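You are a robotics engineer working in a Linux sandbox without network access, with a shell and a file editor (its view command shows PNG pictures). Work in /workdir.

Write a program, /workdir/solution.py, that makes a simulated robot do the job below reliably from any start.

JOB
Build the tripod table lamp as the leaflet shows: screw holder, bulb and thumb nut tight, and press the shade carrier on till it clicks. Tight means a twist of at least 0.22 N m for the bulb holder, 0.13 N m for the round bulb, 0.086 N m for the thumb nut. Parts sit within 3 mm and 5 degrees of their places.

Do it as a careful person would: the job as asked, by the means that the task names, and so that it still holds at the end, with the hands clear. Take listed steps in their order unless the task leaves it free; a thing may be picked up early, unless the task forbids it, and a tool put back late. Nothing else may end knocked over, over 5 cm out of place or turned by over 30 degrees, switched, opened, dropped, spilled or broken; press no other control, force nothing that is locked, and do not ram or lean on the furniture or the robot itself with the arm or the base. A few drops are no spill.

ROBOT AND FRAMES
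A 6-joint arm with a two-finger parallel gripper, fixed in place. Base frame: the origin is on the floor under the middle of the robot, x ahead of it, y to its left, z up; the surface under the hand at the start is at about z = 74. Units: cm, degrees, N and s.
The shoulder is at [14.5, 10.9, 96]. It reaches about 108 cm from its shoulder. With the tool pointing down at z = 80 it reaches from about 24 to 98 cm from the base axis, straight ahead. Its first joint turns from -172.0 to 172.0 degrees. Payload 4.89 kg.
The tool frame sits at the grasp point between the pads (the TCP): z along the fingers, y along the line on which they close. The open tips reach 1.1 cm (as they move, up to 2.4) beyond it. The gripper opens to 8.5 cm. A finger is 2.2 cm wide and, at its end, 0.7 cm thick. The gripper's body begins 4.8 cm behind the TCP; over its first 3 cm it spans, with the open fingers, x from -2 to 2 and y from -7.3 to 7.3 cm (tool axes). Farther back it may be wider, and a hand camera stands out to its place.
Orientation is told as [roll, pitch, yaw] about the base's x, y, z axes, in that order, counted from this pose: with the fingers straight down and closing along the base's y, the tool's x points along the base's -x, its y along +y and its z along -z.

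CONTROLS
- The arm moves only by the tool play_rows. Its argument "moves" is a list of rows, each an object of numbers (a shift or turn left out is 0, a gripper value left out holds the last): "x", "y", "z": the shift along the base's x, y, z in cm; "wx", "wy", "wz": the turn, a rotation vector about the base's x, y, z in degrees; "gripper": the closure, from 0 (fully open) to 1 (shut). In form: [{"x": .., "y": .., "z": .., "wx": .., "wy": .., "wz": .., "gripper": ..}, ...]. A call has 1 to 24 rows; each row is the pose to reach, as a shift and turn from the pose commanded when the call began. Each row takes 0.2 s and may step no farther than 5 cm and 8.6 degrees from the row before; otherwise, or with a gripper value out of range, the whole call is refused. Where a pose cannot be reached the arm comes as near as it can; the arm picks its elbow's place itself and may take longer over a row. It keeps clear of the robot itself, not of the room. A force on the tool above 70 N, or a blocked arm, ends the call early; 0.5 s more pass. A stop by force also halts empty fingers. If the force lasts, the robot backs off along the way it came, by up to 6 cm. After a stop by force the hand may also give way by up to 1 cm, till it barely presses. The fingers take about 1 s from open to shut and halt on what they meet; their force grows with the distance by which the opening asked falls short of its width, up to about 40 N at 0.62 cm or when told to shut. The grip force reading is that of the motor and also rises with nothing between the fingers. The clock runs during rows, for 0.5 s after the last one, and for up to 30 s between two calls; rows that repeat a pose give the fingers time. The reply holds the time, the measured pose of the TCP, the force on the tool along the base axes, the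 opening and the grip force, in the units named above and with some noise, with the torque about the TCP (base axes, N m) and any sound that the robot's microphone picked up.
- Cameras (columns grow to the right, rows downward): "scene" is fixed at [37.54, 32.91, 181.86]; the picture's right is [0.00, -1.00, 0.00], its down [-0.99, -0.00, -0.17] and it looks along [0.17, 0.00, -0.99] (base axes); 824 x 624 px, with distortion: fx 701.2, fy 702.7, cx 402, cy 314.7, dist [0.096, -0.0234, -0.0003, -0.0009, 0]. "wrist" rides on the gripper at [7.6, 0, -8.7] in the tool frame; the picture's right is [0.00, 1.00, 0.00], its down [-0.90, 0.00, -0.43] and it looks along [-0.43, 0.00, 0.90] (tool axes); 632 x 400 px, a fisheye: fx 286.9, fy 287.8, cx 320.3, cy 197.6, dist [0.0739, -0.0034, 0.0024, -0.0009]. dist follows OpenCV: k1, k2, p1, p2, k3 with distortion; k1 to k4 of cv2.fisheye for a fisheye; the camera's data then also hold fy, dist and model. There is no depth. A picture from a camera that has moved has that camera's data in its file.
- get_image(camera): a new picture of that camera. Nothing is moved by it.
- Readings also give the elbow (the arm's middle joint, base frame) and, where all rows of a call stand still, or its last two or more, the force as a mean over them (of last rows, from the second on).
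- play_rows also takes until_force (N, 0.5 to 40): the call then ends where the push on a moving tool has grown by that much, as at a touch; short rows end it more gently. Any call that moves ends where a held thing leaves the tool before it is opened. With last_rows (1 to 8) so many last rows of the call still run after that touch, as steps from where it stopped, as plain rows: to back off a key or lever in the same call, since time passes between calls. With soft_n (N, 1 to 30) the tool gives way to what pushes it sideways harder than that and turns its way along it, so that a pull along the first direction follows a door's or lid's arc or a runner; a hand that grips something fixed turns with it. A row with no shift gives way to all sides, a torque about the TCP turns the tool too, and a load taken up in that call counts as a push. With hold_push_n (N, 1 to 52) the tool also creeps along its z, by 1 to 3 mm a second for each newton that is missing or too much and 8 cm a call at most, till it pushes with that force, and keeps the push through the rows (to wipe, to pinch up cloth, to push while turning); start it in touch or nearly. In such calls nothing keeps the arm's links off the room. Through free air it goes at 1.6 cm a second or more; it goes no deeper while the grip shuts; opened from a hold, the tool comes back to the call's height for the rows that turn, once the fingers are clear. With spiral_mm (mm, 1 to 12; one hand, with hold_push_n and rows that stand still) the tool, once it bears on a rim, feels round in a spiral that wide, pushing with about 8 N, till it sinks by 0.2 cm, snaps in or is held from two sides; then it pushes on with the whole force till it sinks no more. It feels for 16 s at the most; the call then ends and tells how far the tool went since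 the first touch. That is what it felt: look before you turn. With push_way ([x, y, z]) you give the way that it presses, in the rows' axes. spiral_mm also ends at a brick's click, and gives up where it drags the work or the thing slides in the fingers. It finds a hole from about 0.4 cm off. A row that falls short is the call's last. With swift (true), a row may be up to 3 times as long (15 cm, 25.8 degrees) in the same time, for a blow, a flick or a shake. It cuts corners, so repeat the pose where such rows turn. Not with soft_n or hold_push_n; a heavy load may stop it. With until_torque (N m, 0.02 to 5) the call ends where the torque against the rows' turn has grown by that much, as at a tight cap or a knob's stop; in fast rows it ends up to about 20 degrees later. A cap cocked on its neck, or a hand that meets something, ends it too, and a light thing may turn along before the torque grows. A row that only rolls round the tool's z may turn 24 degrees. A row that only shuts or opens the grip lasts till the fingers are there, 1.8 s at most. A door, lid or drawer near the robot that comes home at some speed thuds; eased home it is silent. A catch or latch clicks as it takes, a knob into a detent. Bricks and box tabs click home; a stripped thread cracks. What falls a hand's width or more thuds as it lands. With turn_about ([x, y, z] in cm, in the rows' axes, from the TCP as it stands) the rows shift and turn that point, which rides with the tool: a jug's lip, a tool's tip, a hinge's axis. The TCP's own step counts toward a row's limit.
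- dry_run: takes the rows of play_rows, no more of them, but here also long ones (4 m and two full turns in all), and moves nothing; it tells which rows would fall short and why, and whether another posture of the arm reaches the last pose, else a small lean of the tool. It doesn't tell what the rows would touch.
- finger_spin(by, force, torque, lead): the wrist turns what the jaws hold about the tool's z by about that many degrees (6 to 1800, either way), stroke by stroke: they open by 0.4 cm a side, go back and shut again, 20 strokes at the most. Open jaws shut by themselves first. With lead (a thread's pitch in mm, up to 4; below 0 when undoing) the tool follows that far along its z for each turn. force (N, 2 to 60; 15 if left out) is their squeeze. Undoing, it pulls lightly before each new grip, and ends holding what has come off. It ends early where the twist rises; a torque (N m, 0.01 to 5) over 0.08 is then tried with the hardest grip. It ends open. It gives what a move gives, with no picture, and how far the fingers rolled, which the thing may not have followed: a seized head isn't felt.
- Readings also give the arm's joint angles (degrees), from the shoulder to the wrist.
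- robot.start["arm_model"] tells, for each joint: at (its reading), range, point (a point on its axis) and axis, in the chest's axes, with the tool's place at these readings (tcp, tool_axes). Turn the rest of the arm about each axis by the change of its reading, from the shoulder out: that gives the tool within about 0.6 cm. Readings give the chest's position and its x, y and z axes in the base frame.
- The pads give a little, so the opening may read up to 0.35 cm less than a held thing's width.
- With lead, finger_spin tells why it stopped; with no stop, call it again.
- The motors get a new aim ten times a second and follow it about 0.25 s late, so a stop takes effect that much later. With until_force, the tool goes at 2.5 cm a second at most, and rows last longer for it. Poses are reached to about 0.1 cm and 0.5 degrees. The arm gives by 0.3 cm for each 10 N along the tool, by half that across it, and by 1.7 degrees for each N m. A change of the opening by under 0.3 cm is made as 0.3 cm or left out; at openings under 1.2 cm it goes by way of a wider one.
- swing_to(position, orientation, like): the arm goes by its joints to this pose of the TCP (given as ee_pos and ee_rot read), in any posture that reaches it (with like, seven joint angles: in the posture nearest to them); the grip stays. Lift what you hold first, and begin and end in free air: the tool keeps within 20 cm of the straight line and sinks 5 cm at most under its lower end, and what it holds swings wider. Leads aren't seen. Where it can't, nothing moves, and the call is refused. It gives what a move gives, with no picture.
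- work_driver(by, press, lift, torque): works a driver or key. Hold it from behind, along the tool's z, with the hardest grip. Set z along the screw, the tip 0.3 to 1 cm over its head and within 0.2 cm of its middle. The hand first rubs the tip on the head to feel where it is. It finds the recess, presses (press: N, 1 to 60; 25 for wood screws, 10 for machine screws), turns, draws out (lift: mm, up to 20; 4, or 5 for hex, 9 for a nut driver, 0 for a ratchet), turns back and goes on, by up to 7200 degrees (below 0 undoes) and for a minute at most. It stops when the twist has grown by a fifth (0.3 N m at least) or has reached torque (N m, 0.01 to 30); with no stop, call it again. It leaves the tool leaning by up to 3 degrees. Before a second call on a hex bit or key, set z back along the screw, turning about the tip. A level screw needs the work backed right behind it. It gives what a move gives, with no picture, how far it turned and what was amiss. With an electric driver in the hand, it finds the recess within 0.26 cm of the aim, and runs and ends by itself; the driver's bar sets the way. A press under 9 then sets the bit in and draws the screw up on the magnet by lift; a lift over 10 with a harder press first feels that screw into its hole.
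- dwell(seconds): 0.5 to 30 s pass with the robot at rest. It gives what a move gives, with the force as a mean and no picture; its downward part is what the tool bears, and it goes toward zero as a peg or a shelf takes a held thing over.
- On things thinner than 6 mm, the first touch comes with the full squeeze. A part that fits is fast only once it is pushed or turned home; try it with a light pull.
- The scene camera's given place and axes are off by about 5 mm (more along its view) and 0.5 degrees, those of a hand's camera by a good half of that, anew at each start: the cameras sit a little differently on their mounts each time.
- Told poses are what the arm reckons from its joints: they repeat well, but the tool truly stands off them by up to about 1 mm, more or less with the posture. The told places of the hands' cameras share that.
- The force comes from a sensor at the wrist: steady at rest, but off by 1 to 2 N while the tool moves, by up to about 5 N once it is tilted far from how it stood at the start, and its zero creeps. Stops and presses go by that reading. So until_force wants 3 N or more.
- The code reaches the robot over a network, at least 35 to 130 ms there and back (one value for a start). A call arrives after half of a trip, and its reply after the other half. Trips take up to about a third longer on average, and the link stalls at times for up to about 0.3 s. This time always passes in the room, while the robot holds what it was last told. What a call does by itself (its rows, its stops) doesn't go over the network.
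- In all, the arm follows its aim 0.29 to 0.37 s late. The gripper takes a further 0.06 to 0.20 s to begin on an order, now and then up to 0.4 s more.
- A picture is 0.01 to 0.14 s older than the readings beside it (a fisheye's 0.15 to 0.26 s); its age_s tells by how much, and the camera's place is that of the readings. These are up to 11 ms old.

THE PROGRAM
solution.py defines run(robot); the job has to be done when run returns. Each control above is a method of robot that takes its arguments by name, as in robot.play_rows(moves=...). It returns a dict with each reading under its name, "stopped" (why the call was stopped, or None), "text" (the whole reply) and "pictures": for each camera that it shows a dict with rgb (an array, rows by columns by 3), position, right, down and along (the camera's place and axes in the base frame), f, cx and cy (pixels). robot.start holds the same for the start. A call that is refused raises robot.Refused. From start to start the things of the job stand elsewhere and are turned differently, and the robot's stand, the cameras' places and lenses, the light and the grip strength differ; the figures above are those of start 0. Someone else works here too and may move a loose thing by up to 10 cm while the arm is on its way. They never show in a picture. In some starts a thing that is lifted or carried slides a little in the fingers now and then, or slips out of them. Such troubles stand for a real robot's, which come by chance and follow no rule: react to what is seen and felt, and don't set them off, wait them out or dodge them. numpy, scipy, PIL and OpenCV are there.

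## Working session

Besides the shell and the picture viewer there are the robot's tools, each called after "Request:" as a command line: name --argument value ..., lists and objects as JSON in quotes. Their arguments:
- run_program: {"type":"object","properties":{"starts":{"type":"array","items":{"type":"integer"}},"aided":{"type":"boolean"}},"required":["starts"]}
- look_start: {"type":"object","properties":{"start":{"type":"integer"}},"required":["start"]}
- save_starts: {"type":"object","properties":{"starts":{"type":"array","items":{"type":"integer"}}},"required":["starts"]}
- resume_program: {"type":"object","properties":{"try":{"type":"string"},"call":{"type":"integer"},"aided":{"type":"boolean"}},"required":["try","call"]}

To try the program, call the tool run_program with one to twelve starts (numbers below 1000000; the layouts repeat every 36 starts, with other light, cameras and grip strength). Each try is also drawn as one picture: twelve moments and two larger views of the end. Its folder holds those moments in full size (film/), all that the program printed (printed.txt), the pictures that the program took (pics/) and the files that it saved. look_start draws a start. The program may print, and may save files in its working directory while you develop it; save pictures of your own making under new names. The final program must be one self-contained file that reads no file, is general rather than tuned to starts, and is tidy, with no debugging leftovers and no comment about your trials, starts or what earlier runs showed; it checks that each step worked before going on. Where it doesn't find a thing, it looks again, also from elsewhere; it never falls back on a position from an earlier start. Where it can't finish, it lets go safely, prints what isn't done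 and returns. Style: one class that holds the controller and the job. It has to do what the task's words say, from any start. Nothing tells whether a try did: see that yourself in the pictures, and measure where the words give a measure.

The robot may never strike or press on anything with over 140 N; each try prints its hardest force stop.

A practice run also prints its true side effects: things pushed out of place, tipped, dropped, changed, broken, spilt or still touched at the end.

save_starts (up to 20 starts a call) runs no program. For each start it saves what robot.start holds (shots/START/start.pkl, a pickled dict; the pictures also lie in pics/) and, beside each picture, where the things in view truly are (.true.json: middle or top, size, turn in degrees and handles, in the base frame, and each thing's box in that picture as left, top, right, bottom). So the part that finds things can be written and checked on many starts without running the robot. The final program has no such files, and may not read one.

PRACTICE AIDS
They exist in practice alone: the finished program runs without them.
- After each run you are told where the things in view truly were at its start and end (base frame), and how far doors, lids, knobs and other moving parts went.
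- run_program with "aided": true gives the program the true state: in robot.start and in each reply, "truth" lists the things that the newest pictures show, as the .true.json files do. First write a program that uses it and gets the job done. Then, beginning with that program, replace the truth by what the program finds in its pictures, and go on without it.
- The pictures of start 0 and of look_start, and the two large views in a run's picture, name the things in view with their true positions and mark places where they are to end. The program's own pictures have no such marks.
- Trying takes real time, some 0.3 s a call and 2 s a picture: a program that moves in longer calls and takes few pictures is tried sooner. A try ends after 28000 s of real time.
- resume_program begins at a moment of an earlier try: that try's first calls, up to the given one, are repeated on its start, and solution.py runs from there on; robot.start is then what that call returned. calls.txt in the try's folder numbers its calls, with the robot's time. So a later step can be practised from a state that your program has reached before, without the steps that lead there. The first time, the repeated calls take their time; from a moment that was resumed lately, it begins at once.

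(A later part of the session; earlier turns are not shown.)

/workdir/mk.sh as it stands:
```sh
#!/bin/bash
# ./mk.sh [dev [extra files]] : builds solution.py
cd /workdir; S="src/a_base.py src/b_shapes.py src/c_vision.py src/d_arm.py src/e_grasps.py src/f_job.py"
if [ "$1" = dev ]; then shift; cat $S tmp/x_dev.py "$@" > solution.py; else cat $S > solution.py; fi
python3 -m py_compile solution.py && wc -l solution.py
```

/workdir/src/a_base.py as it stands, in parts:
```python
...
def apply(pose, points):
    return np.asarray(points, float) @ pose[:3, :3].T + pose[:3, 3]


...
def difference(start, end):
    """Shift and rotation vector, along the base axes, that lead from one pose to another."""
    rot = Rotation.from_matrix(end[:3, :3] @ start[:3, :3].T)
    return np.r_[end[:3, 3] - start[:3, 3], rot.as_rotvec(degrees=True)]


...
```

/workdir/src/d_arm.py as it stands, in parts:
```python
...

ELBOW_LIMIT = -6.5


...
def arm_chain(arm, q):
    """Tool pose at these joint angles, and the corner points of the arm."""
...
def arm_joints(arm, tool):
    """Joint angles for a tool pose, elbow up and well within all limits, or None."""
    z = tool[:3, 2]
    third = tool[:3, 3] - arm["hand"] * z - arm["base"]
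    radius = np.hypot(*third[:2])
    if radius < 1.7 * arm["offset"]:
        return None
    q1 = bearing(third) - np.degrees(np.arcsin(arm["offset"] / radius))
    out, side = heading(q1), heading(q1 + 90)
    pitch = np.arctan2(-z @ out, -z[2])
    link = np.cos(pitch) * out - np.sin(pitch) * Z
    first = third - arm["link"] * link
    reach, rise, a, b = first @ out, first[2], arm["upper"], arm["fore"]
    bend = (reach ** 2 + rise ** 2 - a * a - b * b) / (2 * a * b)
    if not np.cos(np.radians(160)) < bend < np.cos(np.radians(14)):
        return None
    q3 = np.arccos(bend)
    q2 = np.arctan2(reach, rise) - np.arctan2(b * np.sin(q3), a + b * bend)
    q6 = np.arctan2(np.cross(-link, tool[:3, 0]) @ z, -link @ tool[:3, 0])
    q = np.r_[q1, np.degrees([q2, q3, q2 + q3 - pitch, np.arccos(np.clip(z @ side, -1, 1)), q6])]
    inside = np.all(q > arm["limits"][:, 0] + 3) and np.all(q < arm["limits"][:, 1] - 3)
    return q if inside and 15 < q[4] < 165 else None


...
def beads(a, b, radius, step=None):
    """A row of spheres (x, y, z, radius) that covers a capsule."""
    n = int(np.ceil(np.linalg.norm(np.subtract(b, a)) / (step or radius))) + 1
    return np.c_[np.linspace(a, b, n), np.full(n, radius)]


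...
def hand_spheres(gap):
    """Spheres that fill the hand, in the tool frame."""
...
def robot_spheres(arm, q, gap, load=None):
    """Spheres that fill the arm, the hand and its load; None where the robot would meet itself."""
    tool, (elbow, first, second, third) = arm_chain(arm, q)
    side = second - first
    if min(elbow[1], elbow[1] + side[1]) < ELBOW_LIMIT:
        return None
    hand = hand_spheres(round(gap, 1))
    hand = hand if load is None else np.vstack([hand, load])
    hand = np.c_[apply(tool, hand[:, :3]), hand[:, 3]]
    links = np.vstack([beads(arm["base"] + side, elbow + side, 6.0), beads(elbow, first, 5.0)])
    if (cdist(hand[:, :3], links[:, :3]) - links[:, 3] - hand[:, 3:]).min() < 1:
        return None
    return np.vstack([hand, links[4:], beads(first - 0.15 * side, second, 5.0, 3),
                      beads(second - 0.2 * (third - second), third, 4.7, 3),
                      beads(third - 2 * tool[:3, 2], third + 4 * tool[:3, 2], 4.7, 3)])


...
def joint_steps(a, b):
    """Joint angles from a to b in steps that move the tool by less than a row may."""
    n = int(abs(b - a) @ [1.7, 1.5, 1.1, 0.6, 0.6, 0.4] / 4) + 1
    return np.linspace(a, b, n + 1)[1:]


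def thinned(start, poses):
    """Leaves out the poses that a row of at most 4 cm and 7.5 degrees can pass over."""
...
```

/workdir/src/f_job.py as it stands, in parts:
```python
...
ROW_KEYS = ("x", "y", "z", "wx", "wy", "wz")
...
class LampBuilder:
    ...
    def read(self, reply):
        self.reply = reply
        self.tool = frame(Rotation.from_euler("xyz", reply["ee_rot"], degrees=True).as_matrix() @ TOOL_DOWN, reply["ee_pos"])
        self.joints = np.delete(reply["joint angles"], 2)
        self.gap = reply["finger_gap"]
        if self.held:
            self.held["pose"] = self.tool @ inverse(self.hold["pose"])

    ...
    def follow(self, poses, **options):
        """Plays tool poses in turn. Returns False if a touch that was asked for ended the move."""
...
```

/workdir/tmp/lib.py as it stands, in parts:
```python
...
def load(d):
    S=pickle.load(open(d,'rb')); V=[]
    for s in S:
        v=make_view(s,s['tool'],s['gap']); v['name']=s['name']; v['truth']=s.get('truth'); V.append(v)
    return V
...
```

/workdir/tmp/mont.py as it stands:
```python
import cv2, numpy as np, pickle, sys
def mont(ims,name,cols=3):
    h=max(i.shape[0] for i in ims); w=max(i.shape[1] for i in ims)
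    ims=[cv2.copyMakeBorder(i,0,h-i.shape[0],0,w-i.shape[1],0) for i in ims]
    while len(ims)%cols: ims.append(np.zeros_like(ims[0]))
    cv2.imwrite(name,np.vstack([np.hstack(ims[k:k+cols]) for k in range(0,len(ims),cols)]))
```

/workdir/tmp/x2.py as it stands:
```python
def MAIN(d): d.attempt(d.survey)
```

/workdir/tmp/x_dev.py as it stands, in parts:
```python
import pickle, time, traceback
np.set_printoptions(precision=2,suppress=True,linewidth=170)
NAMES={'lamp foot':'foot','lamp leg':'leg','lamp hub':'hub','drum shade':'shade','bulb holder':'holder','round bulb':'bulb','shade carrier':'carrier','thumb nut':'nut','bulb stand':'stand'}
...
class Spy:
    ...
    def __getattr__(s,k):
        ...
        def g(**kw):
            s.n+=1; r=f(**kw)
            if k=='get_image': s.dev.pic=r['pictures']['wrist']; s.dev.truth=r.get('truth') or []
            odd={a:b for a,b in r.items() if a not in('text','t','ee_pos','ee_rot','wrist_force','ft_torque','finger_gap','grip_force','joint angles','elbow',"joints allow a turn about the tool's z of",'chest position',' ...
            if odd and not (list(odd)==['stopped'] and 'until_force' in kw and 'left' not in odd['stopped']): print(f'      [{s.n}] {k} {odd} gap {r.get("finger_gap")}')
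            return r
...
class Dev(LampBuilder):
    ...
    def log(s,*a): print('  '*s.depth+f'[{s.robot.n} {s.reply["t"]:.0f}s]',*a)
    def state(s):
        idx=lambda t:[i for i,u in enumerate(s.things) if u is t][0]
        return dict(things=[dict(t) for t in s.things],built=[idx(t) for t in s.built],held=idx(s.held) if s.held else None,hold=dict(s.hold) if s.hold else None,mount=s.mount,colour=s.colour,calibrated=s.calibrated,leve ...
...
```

```bash
cd /workdir && ls runs tmp; grep -l dry_run runs/*/solution.py | head; d=$(grep -l dry_run runs/*/solution.py | tail -1); tail -40 $d; head -20 $(dirname $d)/printed.txt | cut -c1-400
```

```text
runs:
003_start2
004_start0
005_start0
006_start0
007_start0
008_start0
009_start0
010_start0
011_start0
012_start0
013_start0
014_start0
015_start0
016_start0
017_start0
018_start0
019_start0
020_start0
021_start0
022_start0
023_start0
023_start12
023_start4
024_start10
024_start15
024_start22
024_start24
024_start25
024_start28
024_start34
025_start10
026_start0
026_start10
027_start10
028_start10

tmp:
a.py
arm.pkl
cal1.py
cal2.py
cal3.py
lay.py
leaf.png
lib.py
m.png
m2.png
mont.py
p1.pkl
show.py
t_arm.py
t_det.py
t_map.py
vis0.py
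x1.py
x1_bulb.py
x1_carrier.py
x1_hub.py
x1_nut.py
x1_shade.py
x1_survey.py
x2.py
x_ctl.py
x_dev.py
runs/004_start0/solution.py
runs/026_start0/solution.py
runs/026_start10/solution.py
        a=s.tool.copy(); a[2,3]=max(a[2,3],z); b=T.copy(); b[2,3]=max(b[2,3],z)
        s.line(a); s.joint(b); s.line(T)
    def fine(s,T,v=False):
        for i in range(3):
            d=difference(s.tool,T)
            if v: print('   err',d.round(2))
            if np.linalg.norm(d[:3])<.03 and np.linalg.norm(d[3:])<.2: break
            s.line(T)
    def grip(s,gap):
        s.note(s.robot.play_rows(moves=[dict(gripper=float(np.clip(1-gap/8.5,0,1)))]*2))
    def dwell(s,t=.5): s.note(s.robot.dwell(seconds=t))
    def shot(s,name,cam='wrist'):
        s.dwell()
        r=s.robot.get_image(camera=cam); p=dict(r['pictures'][cam]); p.update(name=name,tool=s.tool,gap=s.gap,truth=r.get('truth')); s.truth=r.get('truth')
        s.shots.append(p); pickle.dump(s.shots,open('shots.pkl','wb'))
    def tell(s,name):
        print('   ',[(t['centre'],t['yaw'],t['tilt'],t['foot_top_z']) for t in s.truth if name in t['name']])
def down(p,yaw=0): return frame(turn(Z,yaw)@TOOL_DOWN,p)
def looking(target,dist,yaw,tilt):
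    R=turn(Z,yaw)@turn(Y,-tilt)@TOOL_DOWN; return frame(R,np.array(target)-R[:,2]*dist)
LH,LO,K=6.6,1.97,4.9
def leg_grasp(e,s):
    d=unit([2*LO,0,-2*K]); n=-Y
    z=np.cos(np.radians(e))*d-np.sin(np.radians(e))*n; x=np.sin(np.radians(e))*d+np.cos(np.radians(e))*n
    return frame(np.column_stack([x,np.cross(z,x),z]),d*s-n*.5+1.1*x-2.45*z)
def lying_leg(x,y,yaw): return frame(turn(Z,yaw)@turn(X,-90)@turn(Y,180),[x,y,74.73])
def run(robot):
    c=Ctl(robot)
    for q1 in range(-60,111,15):
        out=[]
        for q2 in (0,-8,-12,-16,-20,-25,-30,-40):
            T=arm_chain(c.arm,np.array([q1,q2,105-q2*.5,105+q2*.5,90,0.]))[0]
            T0=arm_chain(c.arm,np.array([q1,10,100,110,90,0.]))[0]
            qs=np.linspace(c.q,[q1,10,100,110,90,0.],6)[1:]
            rows=[dict(zip(('x','y','z','wx','wy','wz'),map(float,difference(c.tool,p)))) for p in [arm_chain(c.arm,a)[0] for a in qs]+[T]]
            try: t=robot.dry_run(moves=rows)['text']
            except robot.Refused as e: t='REF'+str(e)
            out.append('B' if 'body' in t else '?' if 'short' in t and 'row' in t else '.')
            if q1==60 and q2 in(0,-30): print(t)
        print(q1,''.join(out))
-60 ........
-45 ........
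-30 ........
-15 ........
0 ........
15 ........
30 .......B
45 ....BBBB
every row is in reach
would fall short: row 6 (row 6: the arm would meet the robot's body; short by 9.5 cm and 0.0 degrees; no clear posture reaches the last pose from here; it does with the tool turned by [13.0, -7.0, 0.0] degrees about the base axes)
60 ....BBBB
75 ...BBBBB
90 ..BBBBBB
105 .BBBBBBB
```

```bash
cd /workdir && cat > tmp/x3.py <<'E'
import re
def sweep(d,qa,qb,n=18):
    qs=list(np.linspace(d.joints,qa,25-n)[1:])+list(np.linspace(qa,qb,n+1)[1:])
    rows=[dict(zip(ROW_KEYS,map(float,difference(d.tool,arm_chain(d.arm,q)[0])))) for q in qs]
    try: t=d.robot.r.dry_run(moves=rows)['text']
    except d.robot.Refused as e: return 'REF '+str(e)[:80]
    m=re.search(r'row (\d+): ([^;]*);',t)
    if not m: return None
    return (np.round(qs[int(m.group(1))-1]).astype(int).tolist(),m.group(2)[:40])
def MAIN(d):
    q0=np.array([30,15,90,105,90,0.])
    d.follow(thinned(d.tool,[arm_chain(d.arm,q)[0] for q in joint_steps(d.joints,q0)]))
    for q1 in (0,30,60,75,91,105):
        for q2 in (20,42):
            print('fail',q1,q2,sweep(d,[q1,q2,103,140,120,40],[q1,q2,103,175,160,40]))
    for q3 in (60,105,135):
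      for q4 in (30,60,90,120,150,180,210):
        for q6 in (-150,-90,0,90):
            q2=10 if q3>70 else 30
            print(q3,q4,q6,sweep(d,[30,q2,q3,q4,90,q6],[30,q2,q3,q4,166,q6]),sweep(d,[30,q2,q3,q4,90,q6],[30,q2,q3,q4,14,q6]))
E
./mk.sh dev tmp/x3.py
```

```text
1665 solution.py
```

Request:
run_program --starts '[10]' --aided true

```text
start 10: the program ran to its end; ended at 22 s after 181 calls; force stops 0; side effects: none; picture: runs/029_start10/film.png
truly, at the start (base frame, cm): lamp foot middle [17.7, 70.2, 82.1], turned -156.0 degrees; lamp leg middle [53.6, 62.8, 74.7], turned -11.0 degrees; lamp leg middle [56.0, 49.9, 74.7], turned -50.0 degrees; lamp leg middle [67.1, 48.1, 74.7], turned -44.0 degrees; lamp hub middle [45.1, 51.6, 75.0], turned -43.0 degrees; drum shade middle [28.9, 91.7, 79.3], turned 39.0 degrees; bulb holder middle [29.3, 60.2, 75.8], turned 146.0 degrees; round bulb middle [43.6, 34.6, 75.5], turned -154.0 degrees; shade carrier middle [38.3, 39.6, 75.8], turned -27.0 degrees; thumb nut middle [35.8, 79.2, 75.2], turned -76.0 degrees
truly, at the end (base frame, cm): lamp foot middle [17.7, 70.2, 82.1], turned -156.0 degrees; lamp leg middle [53.6, 62.8, 74.7], turned -11.0 degrees; lamp leg middle [56.0, 49.9, 74.7], turned -50.0 degrees; lamp leg middle [67.1, 48.1, 74.7], turned -44.0 degrees; lamp hub middle [45.1, 51.6, 75.0], turned -43.0 degrees; drum shade middle [28.9, 91.7, 79.3], turned 39.0 degrees; bulb holder middle [29.3, 60.2, 75.8], turned 146.0 degrees; round bulb middle [43.6, 34.6, 75.5], turned -154.0 degrees; shade carrier middle [38.3, 39.6, 75.8], turned -27.0 degrees; thumb nut middle [35.8, 79.2, 75.2], turned -76.0 degrees; bulb stand middle [56.9, 36.4, 75.0], turned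 -45.0 degrees; block letter middle [60.5, 28.6, 77.4], turned -45.0 degrees; block letter middle [66.8, 35.0, 77.4], turned -45.0 degrees; block letter middle [66.1, 23.0, 77.4], turned -45.0 degrees; block letter middle [72.5, 29.3, 77.4], turned -45.0 degrees; block letter middle [78.8, 35.7, 77.4], turned -45.0 degrees
dy") ([30, 11, 128, 42, 90, -125], "the arm would meet the robot's body")
135 30 -90 ([30, 11, 128, 42, 90, -75], "the arm would meet the robot's body") ([30, 11, 128, 42, 90, -75], "the arm would meet the robot's body")
135 30 0 ([30, 10, 135, 30, 90, 0], "the arm would meet the robot's body") ([30, 10, 135, 30, 90, 0], "the arm would meet the robot's body")
135 30 90 ([30, 11, 128, 42, 90, 75], "the arm would meet the robot's body") ([30, 11, 128, 42, 90, 75], "the arm would meet the robot's body")
135 60 -150 ([30, 10, 135, 60, 90, -150], "the arm would meet the robot's body") ([30, 10, 135, 60, 90, -150], "the arm would meet the robot's body")
135 60 -90 ([30, 10, 135, 60, 90, -90], "the arm would meet the robot's body") ([30, 10, 135, 60, 90, -90], "the arm would meet the robot's body")
135 60 0 ([30, 10, 135, 60, 90, 0], "the arm would meet the robot's body") ([30, 10, 135, 60, 90, 0], "the arm would meet the robot's body")
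135 60 90 ([30, 10, 135, 60, 90, 90], "the arm would meet the robot's body") ([30, 10, 135, 60, 90, 90], "the arm would meet the robot's body")
135 90 -150 ([30, 10, 135, 90, 145, -150], "the arm would meet the robot's body") None
135 90 -90 ([30, 10, 135, 90, 158, -90], "the arm would meet the robot's body") None
135 90 0 None None
135 90 90 ([30, 10, 135, 90, 158, 90], "the arm would meet the robot's body") None
135 120 -150 ([30, 10, 135, 120, 153, -150], "the arm would meet the robot's body") None
135 120 -90 ([30, 10, 135, 120, 153, -90], "the arm would meet the robot's body") None
135 120 0 None None
135 120 90 ([30, 10, 135, 120, 153, 90], "the arm would meet the robot's body") None
135 150 -150 ([30, 10, 135, 150, 153, -150], "the arm would meet the robot's body") None
135 150 -90 ([30, 10, 135, 150, 153, -90], "the arm would meet the robot's body") None
135 150 0 None None
135 150 90 ([30, 10, 135, 150, 153, 90], "the arm would meet the robot's body") None
135 180 -150 None None
135 180 -90 ([30, 10, 135, 180, 153, -90], "the arm would meet the robot's body") None
135 180 0 None None
135 180 90 ([30, 10, 135, 180, 153, 90], "the arm would meet the robot's body") None
135 210 -150 ([30, 10, 135, 210, 158, -150], "the arm would meet the robot's body") ([30, 10, 135, 210, 44, -150], 'joint 6 at its end (1 is at the shoulder')
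135 210 -90 ([30, 10, 135, 210, 158, -90], "the arm would meet the robot's body") None
135 210 0 None None
135 210 90 ([30, 10, 135, 210, 158, 90], "the arm would meet the robot's body") None
real 30 s
```

```bash
cd /workdir && sed "s/\"the arm would meet the robot's body\"/B/g" runs/029_start10/printed.txt | cut -c1-150
```

```text
fail 0 20 ([0, 20, 103, 165, 149, 40], B)
fail 0 42 ([0, 42, 103, 165, 149, 40], B)
fail 30 20 ([30, 20, 103, 165, 149, 40], B)
fail 30 42 ([30, 42, 103, 165, 149, 40], B)
fail 60 20 ([60, 20, 103, 165, 149, 40], B)
fail 60 42 ([60, 42, 103, 165, 149, 40], B)
fail 75 20 ([75, 20, 103, 165, 149, 40], B)
fail 75 42 ([75, 42, 103, 165, 149, 40], B)
fail 91 20 ([91, 20, 103, 165, 149, 40], B)
fail 91 42 ([91, 42, 103, 165, 149, 40], B)
fail 105 20 ([105, 20, 103, 165, 149, 40], B)
fail 105 42 ([105, 42, 103, 165, 149, 40], B)
60 30 -150 ([30, 30, 60, 30, 141, -150], 'joint 6 at its end (1 is at the shoulder') None
60 30 -90 ([30, 30, 60, 30, 153, -90], B) None
60 30 0 None None
60 30 90 ([30, 30, 60, 30, 149, 90], B) None
60 60 -150 ([30, 30, 60, 60, 158, -150], B) None
60 60 -90 ([30, 30, 60, 60, 158, -90], B) None
60 60 0 None None
60 60 90 ([30, 30, 60, 60, 158, 90], B) None
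60 90 -150 ([30, 30, 60, 90, 153, -150], B) None
60 90 -90 ([30, 30, 60, 90, 158, -90], B) None
60 90 0 None None
60 90 90 ([30, 30, 60, 90, 158, 90], B) None
60 120 -150 ([30, 30, 60, 120, 153, -150], B) None
60 120 -90 ([30, 30, 60, 120, 153, -90], B) None
60 120 0 None None
60 120 90 ([30, 30, 60, 120, 153, 90], B) None
60 150 -150 ([30, 30, 60, 150, 153, -150], B) ([30, 30, 60, 150, 39, -150], 'joint 3 at its end (1 is at the shoulder')
60 150 -90 ([30, 30, 60, 150, 153, -90], B) None
60 150 0 None None
60 150 90 ([30, 30, 60, 150, 153, 90], B) None
60 180 -150 None ([30, 30, 60, 180, 56, -150], 'joint 3 at its end (1 is at the shoulder')
60 180 -90 ([30, 30, 60, 180, 153, -90], B) None
60 180 0 None None
60 180 90 ([30, 30, 60, 180, 153, 90], B) None
60 210 -150 ([30, 30, 60, 210, 158, -150], B) ([30, 30, 60, 210, 69, -150], 'joint 3 at its end (1 is at the shoulder')
60 210 -90 ([30, 30, 60, 210, 158, -90], B) ([30, 30, 60, 210, 27, -90], 'joint 3 at its end (1 is at the shoulder')
60 210 0 None None
60 210 90 ([30, 30, 60, 210, 153, 90], 'joint 3 at its end (1 is at the shoulder') None
105 30 -150 ([30, 10, 105, 30, 124, -150], B) None
105 30 -90 ([30, 10, 105, 30, 153, -90], B) None
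105 30 0 None None
105 30 90 ([30, 10, 105, 30, 149, 90], B) None
105 60 -150 ([30, 10, 105, 60, 145, -150], 'joint 6 at its end (1 is at the shoulder') None
105 60 -90 ([30, 10, 105, 60, 158, -90], B) None
105 60 0 None None
105 60 90 ([30, 10, 105, 60, 158, 90], B) None
105 90 -150 ([30, 10, 105, 90, 153, -150], B) None
105 90 -90 ([30, 10, 105, 90, 158, -90], B) None
105 90 0 None None
105 90 90 ([30, 10, 105, 90, 158, 90], B) None
105 120 -150 ([30, 10, 105, 120, 153, -150], B) None
105 120 -90 ([30, 10, 105, 120, 153, -90], B) None
105 120 0 None None
105 120 90 ([30, 10, 105, 120, 153, 90], B) None
105 150 -150 ([30, 10, 105, 150, 153, -150], B) None
105 150 -90 ([30, 10, 105, 150, 153, -90], B) None
105 150 0 None None
105 150 90 ([30, 10, 105, 150, 153, 90], B) None
105 180 -150 None ([30, 10, 105, 180, 44, -150], 'joint 6 at its end (1 is at the shoulder')
105 180 -90 ([30, 10, 105, 180, 153, -90], B) None
105 180 0 None None
105 180 90 ([30, 10, 105, 180, 153, 90], B) None
105 210 -150 ([30, 10, 105, 210, 158, -150], B) ([30, 10, 105, 210, 60, -150], 'joint 3 at its end (1 is at the shoulder')
105 210 -90 ([30, 10, 105, 210, 158, -90], B) None
105 210 0 None None
105 210 90 ([30, 10, 105, 210, 158, 90], B) None
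135 30 -150 ([30, 11, 128, 42, 90, -125], B) ([30, 11, 128, 42, 90, -125], B)
135 30 -90 ([30, 11, 128, 42, 90, -75], B) ([30, 11, 128, 42, 90, -75], B)
135 30 0 ([30, 10, 135, 30, 90, 0], B) ([30, 10, 135, 30, 90, 0], B)
135 30 90 ([30, 11, 128, 42, 90, 75], B) ([30, 11, 128, 42, 90, 75], B)
135 60 -150 ([30, 10, 135, 60, 90, -150], B) ([30, 10, 135, 60, 90, -150], B)
135 60 -90 ([30, 10, 135, 60, 90, -90], B) ([30, 10, 135, 60, 90, -90], B)
135 60 0 ([30, 10, 135, 60, 90, 0], B) ([30, 10, 135, 60, 90, 0], B)
135 60 90 ([30, 10, 135, 60, 90, 90], B) ([30, 10, 135, 60, 90, 90], B)
135 90 -150 ([30, 10, 135, 90, 145, -150], B) None
135 90 -90 ([30, 10, 135, 90, 158, -90], B) None
135 90 0 None None
135 90 90 ([30, 10, 135, 90, 158, 90], B) None
135 120 -150 ([30, 10, 135, 120, 153, -150], B) None
135 120 -90 ([30, 10, 135, 120, 153, -90], B) None
135 120 0 None None
135 120 90 ([30, 10, 135, 120, 153, 90], B) None
135 150 -150 ([30, 10, 135, 150, 153, -150], B) None
135 150 -90 ([30, 10, 135, 150, 153, -90], B) None
135 150 0 None None
135 150 90 ([30, 10, 135, 150, 153, 90], B) None
135 180 -150 None None
135 180 -90 ([30, 10, 135, 180, 153, -90], B) None
135 180 0 None None
135 180 90 ([30, 10, 135, 180, 153, 90], B) None
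135 210 -150 ([30, 10, 135, 210, 158, -150], B) ([30, 10, 135, 210, 44, -150], 'joint 6 at its end (1 is at the shoulder')
135 210 -90 ([30, 10, 135, 210, 158, -90], B) None
135 210 0 None None
135 210 90 ([30, 10, 135, 210, 158, 90], B) None
real 30 s
```

```bash
cd /workdir && cat > tmp/t_self.py <<'E'
exec(open('tmp/lib.py').read())
import re
arm=pickle.load(open('runs/028_start10/state.pkl','rb'))['arm']
def cl(q,gap=8.5):
    tool,(elbow,first,second,third)=arm_chain(arm,np.array(q,float)); side=second-first
    hand=hand_spheres(gap); hand=np.c_[apply(tool,hand[:,:3]),hand[:,3]]
    out=[]
    for links in (beads(arm['base']+side,elbow+side,6.0),beads(elbow,first,5.0),beads(arm['base'],arm['base']-Z*20,7.0)):
        out.append((cdist(hand[:,:3],links[:,:3])-links[:,3]-hand[:,3:]).min())
    return np.round(out,1)
seen=set()
for l in open('runs/029_start10/printed.txt'):
    for m in re.finditer(r'\((\[[^\]]*\]), "the arm would meet',l):
        q=tuple(eval(m.group(1)))
        if q[2:] not in seen: seen.add(q[2:]); print(q,cl(q))
for q in ([30,10,135,90,90,0],[30,10,135,90,140,-150],[30,10,105,30,120,-150],[30,12,120,53,90,60],[30,10,105,120,166,0],[30,10,105,120,140,90],[30,10,105,120,140,170]): print('ok',q,cl(q))
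E
python3 tmp/t_self.py
```

```text
(0, 20, 103, 165, 149, 40) [34.9  1.6 50. ]
(30, 30, 60, 30, 153, -90) [30.8  1.  51.1]
(30, 30, 60, 30, 149, 90) [28.1  1.3 48. ]
(30, 30, 60, 60, 158, -150) [35.2  1.3 58. ]
(30, 30, 60, 60, 158, -90) [35.7  0.8 58. ]
(30, 30, 60, 60, 158, 90) [35.7  0.8 56.7]
(30, 30, 60, 90, 153, -150) [38.8  1.6 62.8]
(30, 30, 60, 90, 158, -90) [39.   0.8 62.3]
(30, 30, 60, 90, 158, 90) [39.   0.8 62.3]
(30, 30, 60, 120, 153, -150) [39.   1.6 67.7]
(30, 30, 60, 120, 153, -90) [39.   1.8 66.8]
(30, 30, 60, 120, 153, 90) [39.   1.8 66.8]
(30, 30, 60, 150, 153, -150) [36.5  1.6 69.9]
(30, 30, 60, 150, 153, -90) [36.5  1.8 69.6]
(30, 30, 60, 150, 153, 90) [36.5  1.8 69.6]
(30, 30, 60, 180, 153, -90) [32.4  1.8 66.5]
(30, 30, 60, 180, 153, 90) [32.4  1.8 67.5]
(30, 30, 60, 210, 158, -150) [26.9  1.3 62.8]
(30, 30, 60, 210, 158, -90) [26.9  0.8 60.2]
(30, 10, 105, 30, 124, -150) [14.8  4.8 16.5]
(30, 10, 105, 30, 153, -90) [23.7  1.  26.5]
(30, 10, 105, 30, 149, 90) [19.5  1.3 23.8]
(30, 10, 105, 60, 158, -90) [31.6  0.8 32.7]
(30, 10, 105, 60, 158, 90) [28.9  0.8 30.1]
(30, 10, 105, 90, 153, -150) [34.8  1.6 37.6]
(30, 10, 105, 90, 158, -90) [35.7  0.8 38. ]
(30, 10, 105, 90, 158, 90) [35.7  0.8 38. ]
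(30, 10, 105, 120, 153, -150) [38.1  1.6 43.2]
(30, 10, 105, 120, 153, -90) [38.1  1.8 42.1]
(30, 10, 105, 120, 153, 90) [38.1  1.8 42.1]
(30, 10, 105, 150, 153, -150) [36.3  1.6 47.6]
(30, 10, 105, 150, 153, -90) [36.3  1.8 46.8]
(30, 10, 105, 150, 153, 90) [36.3  1.8 46.8]
(30, 10, 105, 180, 153, -90) [32.4  1.8 48.7]
(30, 10, 105, 180, 153, 90) [32.4  1.8 48.9]
(30, 10, 105, 210, 158, -150) [26.9  1.3 45.9]
(30, 10, 105, 210, 158, -90) [26.9  0.8 43.8]
(30, 10, 105, 210, 158, 90) [26.9  0.8 45.9]
(30, 11, 128, 42, 90, -125) [0.3 8.1 8.2]
(30, 11, 128, 42, 90, -75) [0.  8.1 6.2]
(30, 10, 135, 30, 90, 0) [-1.7  8.1  5.2]
(30, 11, 128, 42, 90, 75) [0.  8.1 8.3]
(30, 10, 135, 60, 90, -150) [0.3 8.1 3.3]
(30, 10, 135, 60, 90, -90) [-1.   8.1  6.6]
(30, 10, 135, 60, 90, 0) [1.2 8.1 3.2]
(30, 10, 135, 60, 90, 90) [-1.   8.1  6.6]
(30, 10, 135, 90, 145, -150) [18.7  2.5 15.2]
(30, 10, 135, 90, 158, -90) [21.8  0.8 17.9]
(30, 10, 135, 90, 158, 90) [19.3  0.8 15.9]
(30, 10, 135, 120, 153, -150) [25.   1.6 22.3]
(30, 10, 135, 120, 153, -90) [25.7  1.8 21.3]
(30, 10, 135, 120, 153, 90) [25.7  1.8 21.3]
(30, 10, 135, 150, 153, -150) [28.   1.6 27.3]
(30, 10, 135, 150, 153, -90) [28.   1.8 26.6]
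(30, 10, 135, 150, 153, 90) [28.   1.8 26.6]
(30, 10, 135, 180, 153, -90) [26.2  1.8 29.6]
(30, 10, 135, 180, 153, 90) [26.2  1.8 29.6]
(30, 10, 135, 210, 158, -150) [22.1  1.3 29.2]
(30, 10, 135, 210, 158, -90) [22.1  0.8 28.4]
(30, 10, 135, 210, 158, 90) [22.1  0.8 29.9]
ok [30, 10, 135, 90, 90, 0] [10.7  8.1  9.8]
ok [30, 10, 135, 90, 140, -150] [17.6  3.3 13.6]
ok [30, 10, 105, 30, 120, -150] [13.5  5.4 16.1]
ok [30, 12, 120, 53, 90, 60] [ 7.1  8.1 11.1]
ok [30, 10, 105, 120, 166, 0] [34.5 -3.4 40.8]
ok [30, 10, 105, 120, 140, 90] [38.2  4.  41.2]
ok [30, 10, 105, 120, 140, 170] [38.2  2.6 42.6]
```

```bash
cd /workdir && python3 - <<'E'
import re
p='src/d_arm.py'; s=open(p).read()
s=s.replace("return q if inside and 15 < q[4] < 165 else None","return q if inside and 15 < q[4] < 143 else None")
s=s.replace("- links[:, 3] - hand[:, 3:]).min() < 1:","- links[:, 3] - hand[:, 3:]).min() < SELF_MARGIN:")
s=s.replace("ELBOW_LIMIT = -6.5\n","ELBOW_LIMIT, SELF_MARGIN = -6.5, 3.0\n")
open(p,'w').write(s)
p='tmp/x_dev.py'; s=open(p).read()
s=s.replace("np.set_printoptions(","import builtins\nLOG=open('log.txt','w')\ndef print(*a):\n    builtins.print(*a,file=LOG,flush=True)\n    if str(a[0]).startswith(('Trouble','Not done','The lamp','Traceback','real')): builtins.print(str(a[0])[-300:])\nnp.set_printoptions(",1)
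s=s.replace("odd={a:b for a,b in r.items() if a not in(","odd={a:(b[:60] if isinstance(b,str) and 'as much as was asked' in b else b) for a,b in r.items() if not a.startswith('stopped in') and a not in(")
open(p,'w').write(s)
E
./mk.sh dev tmp/x2.py
```

```text
1651 solution.py
```

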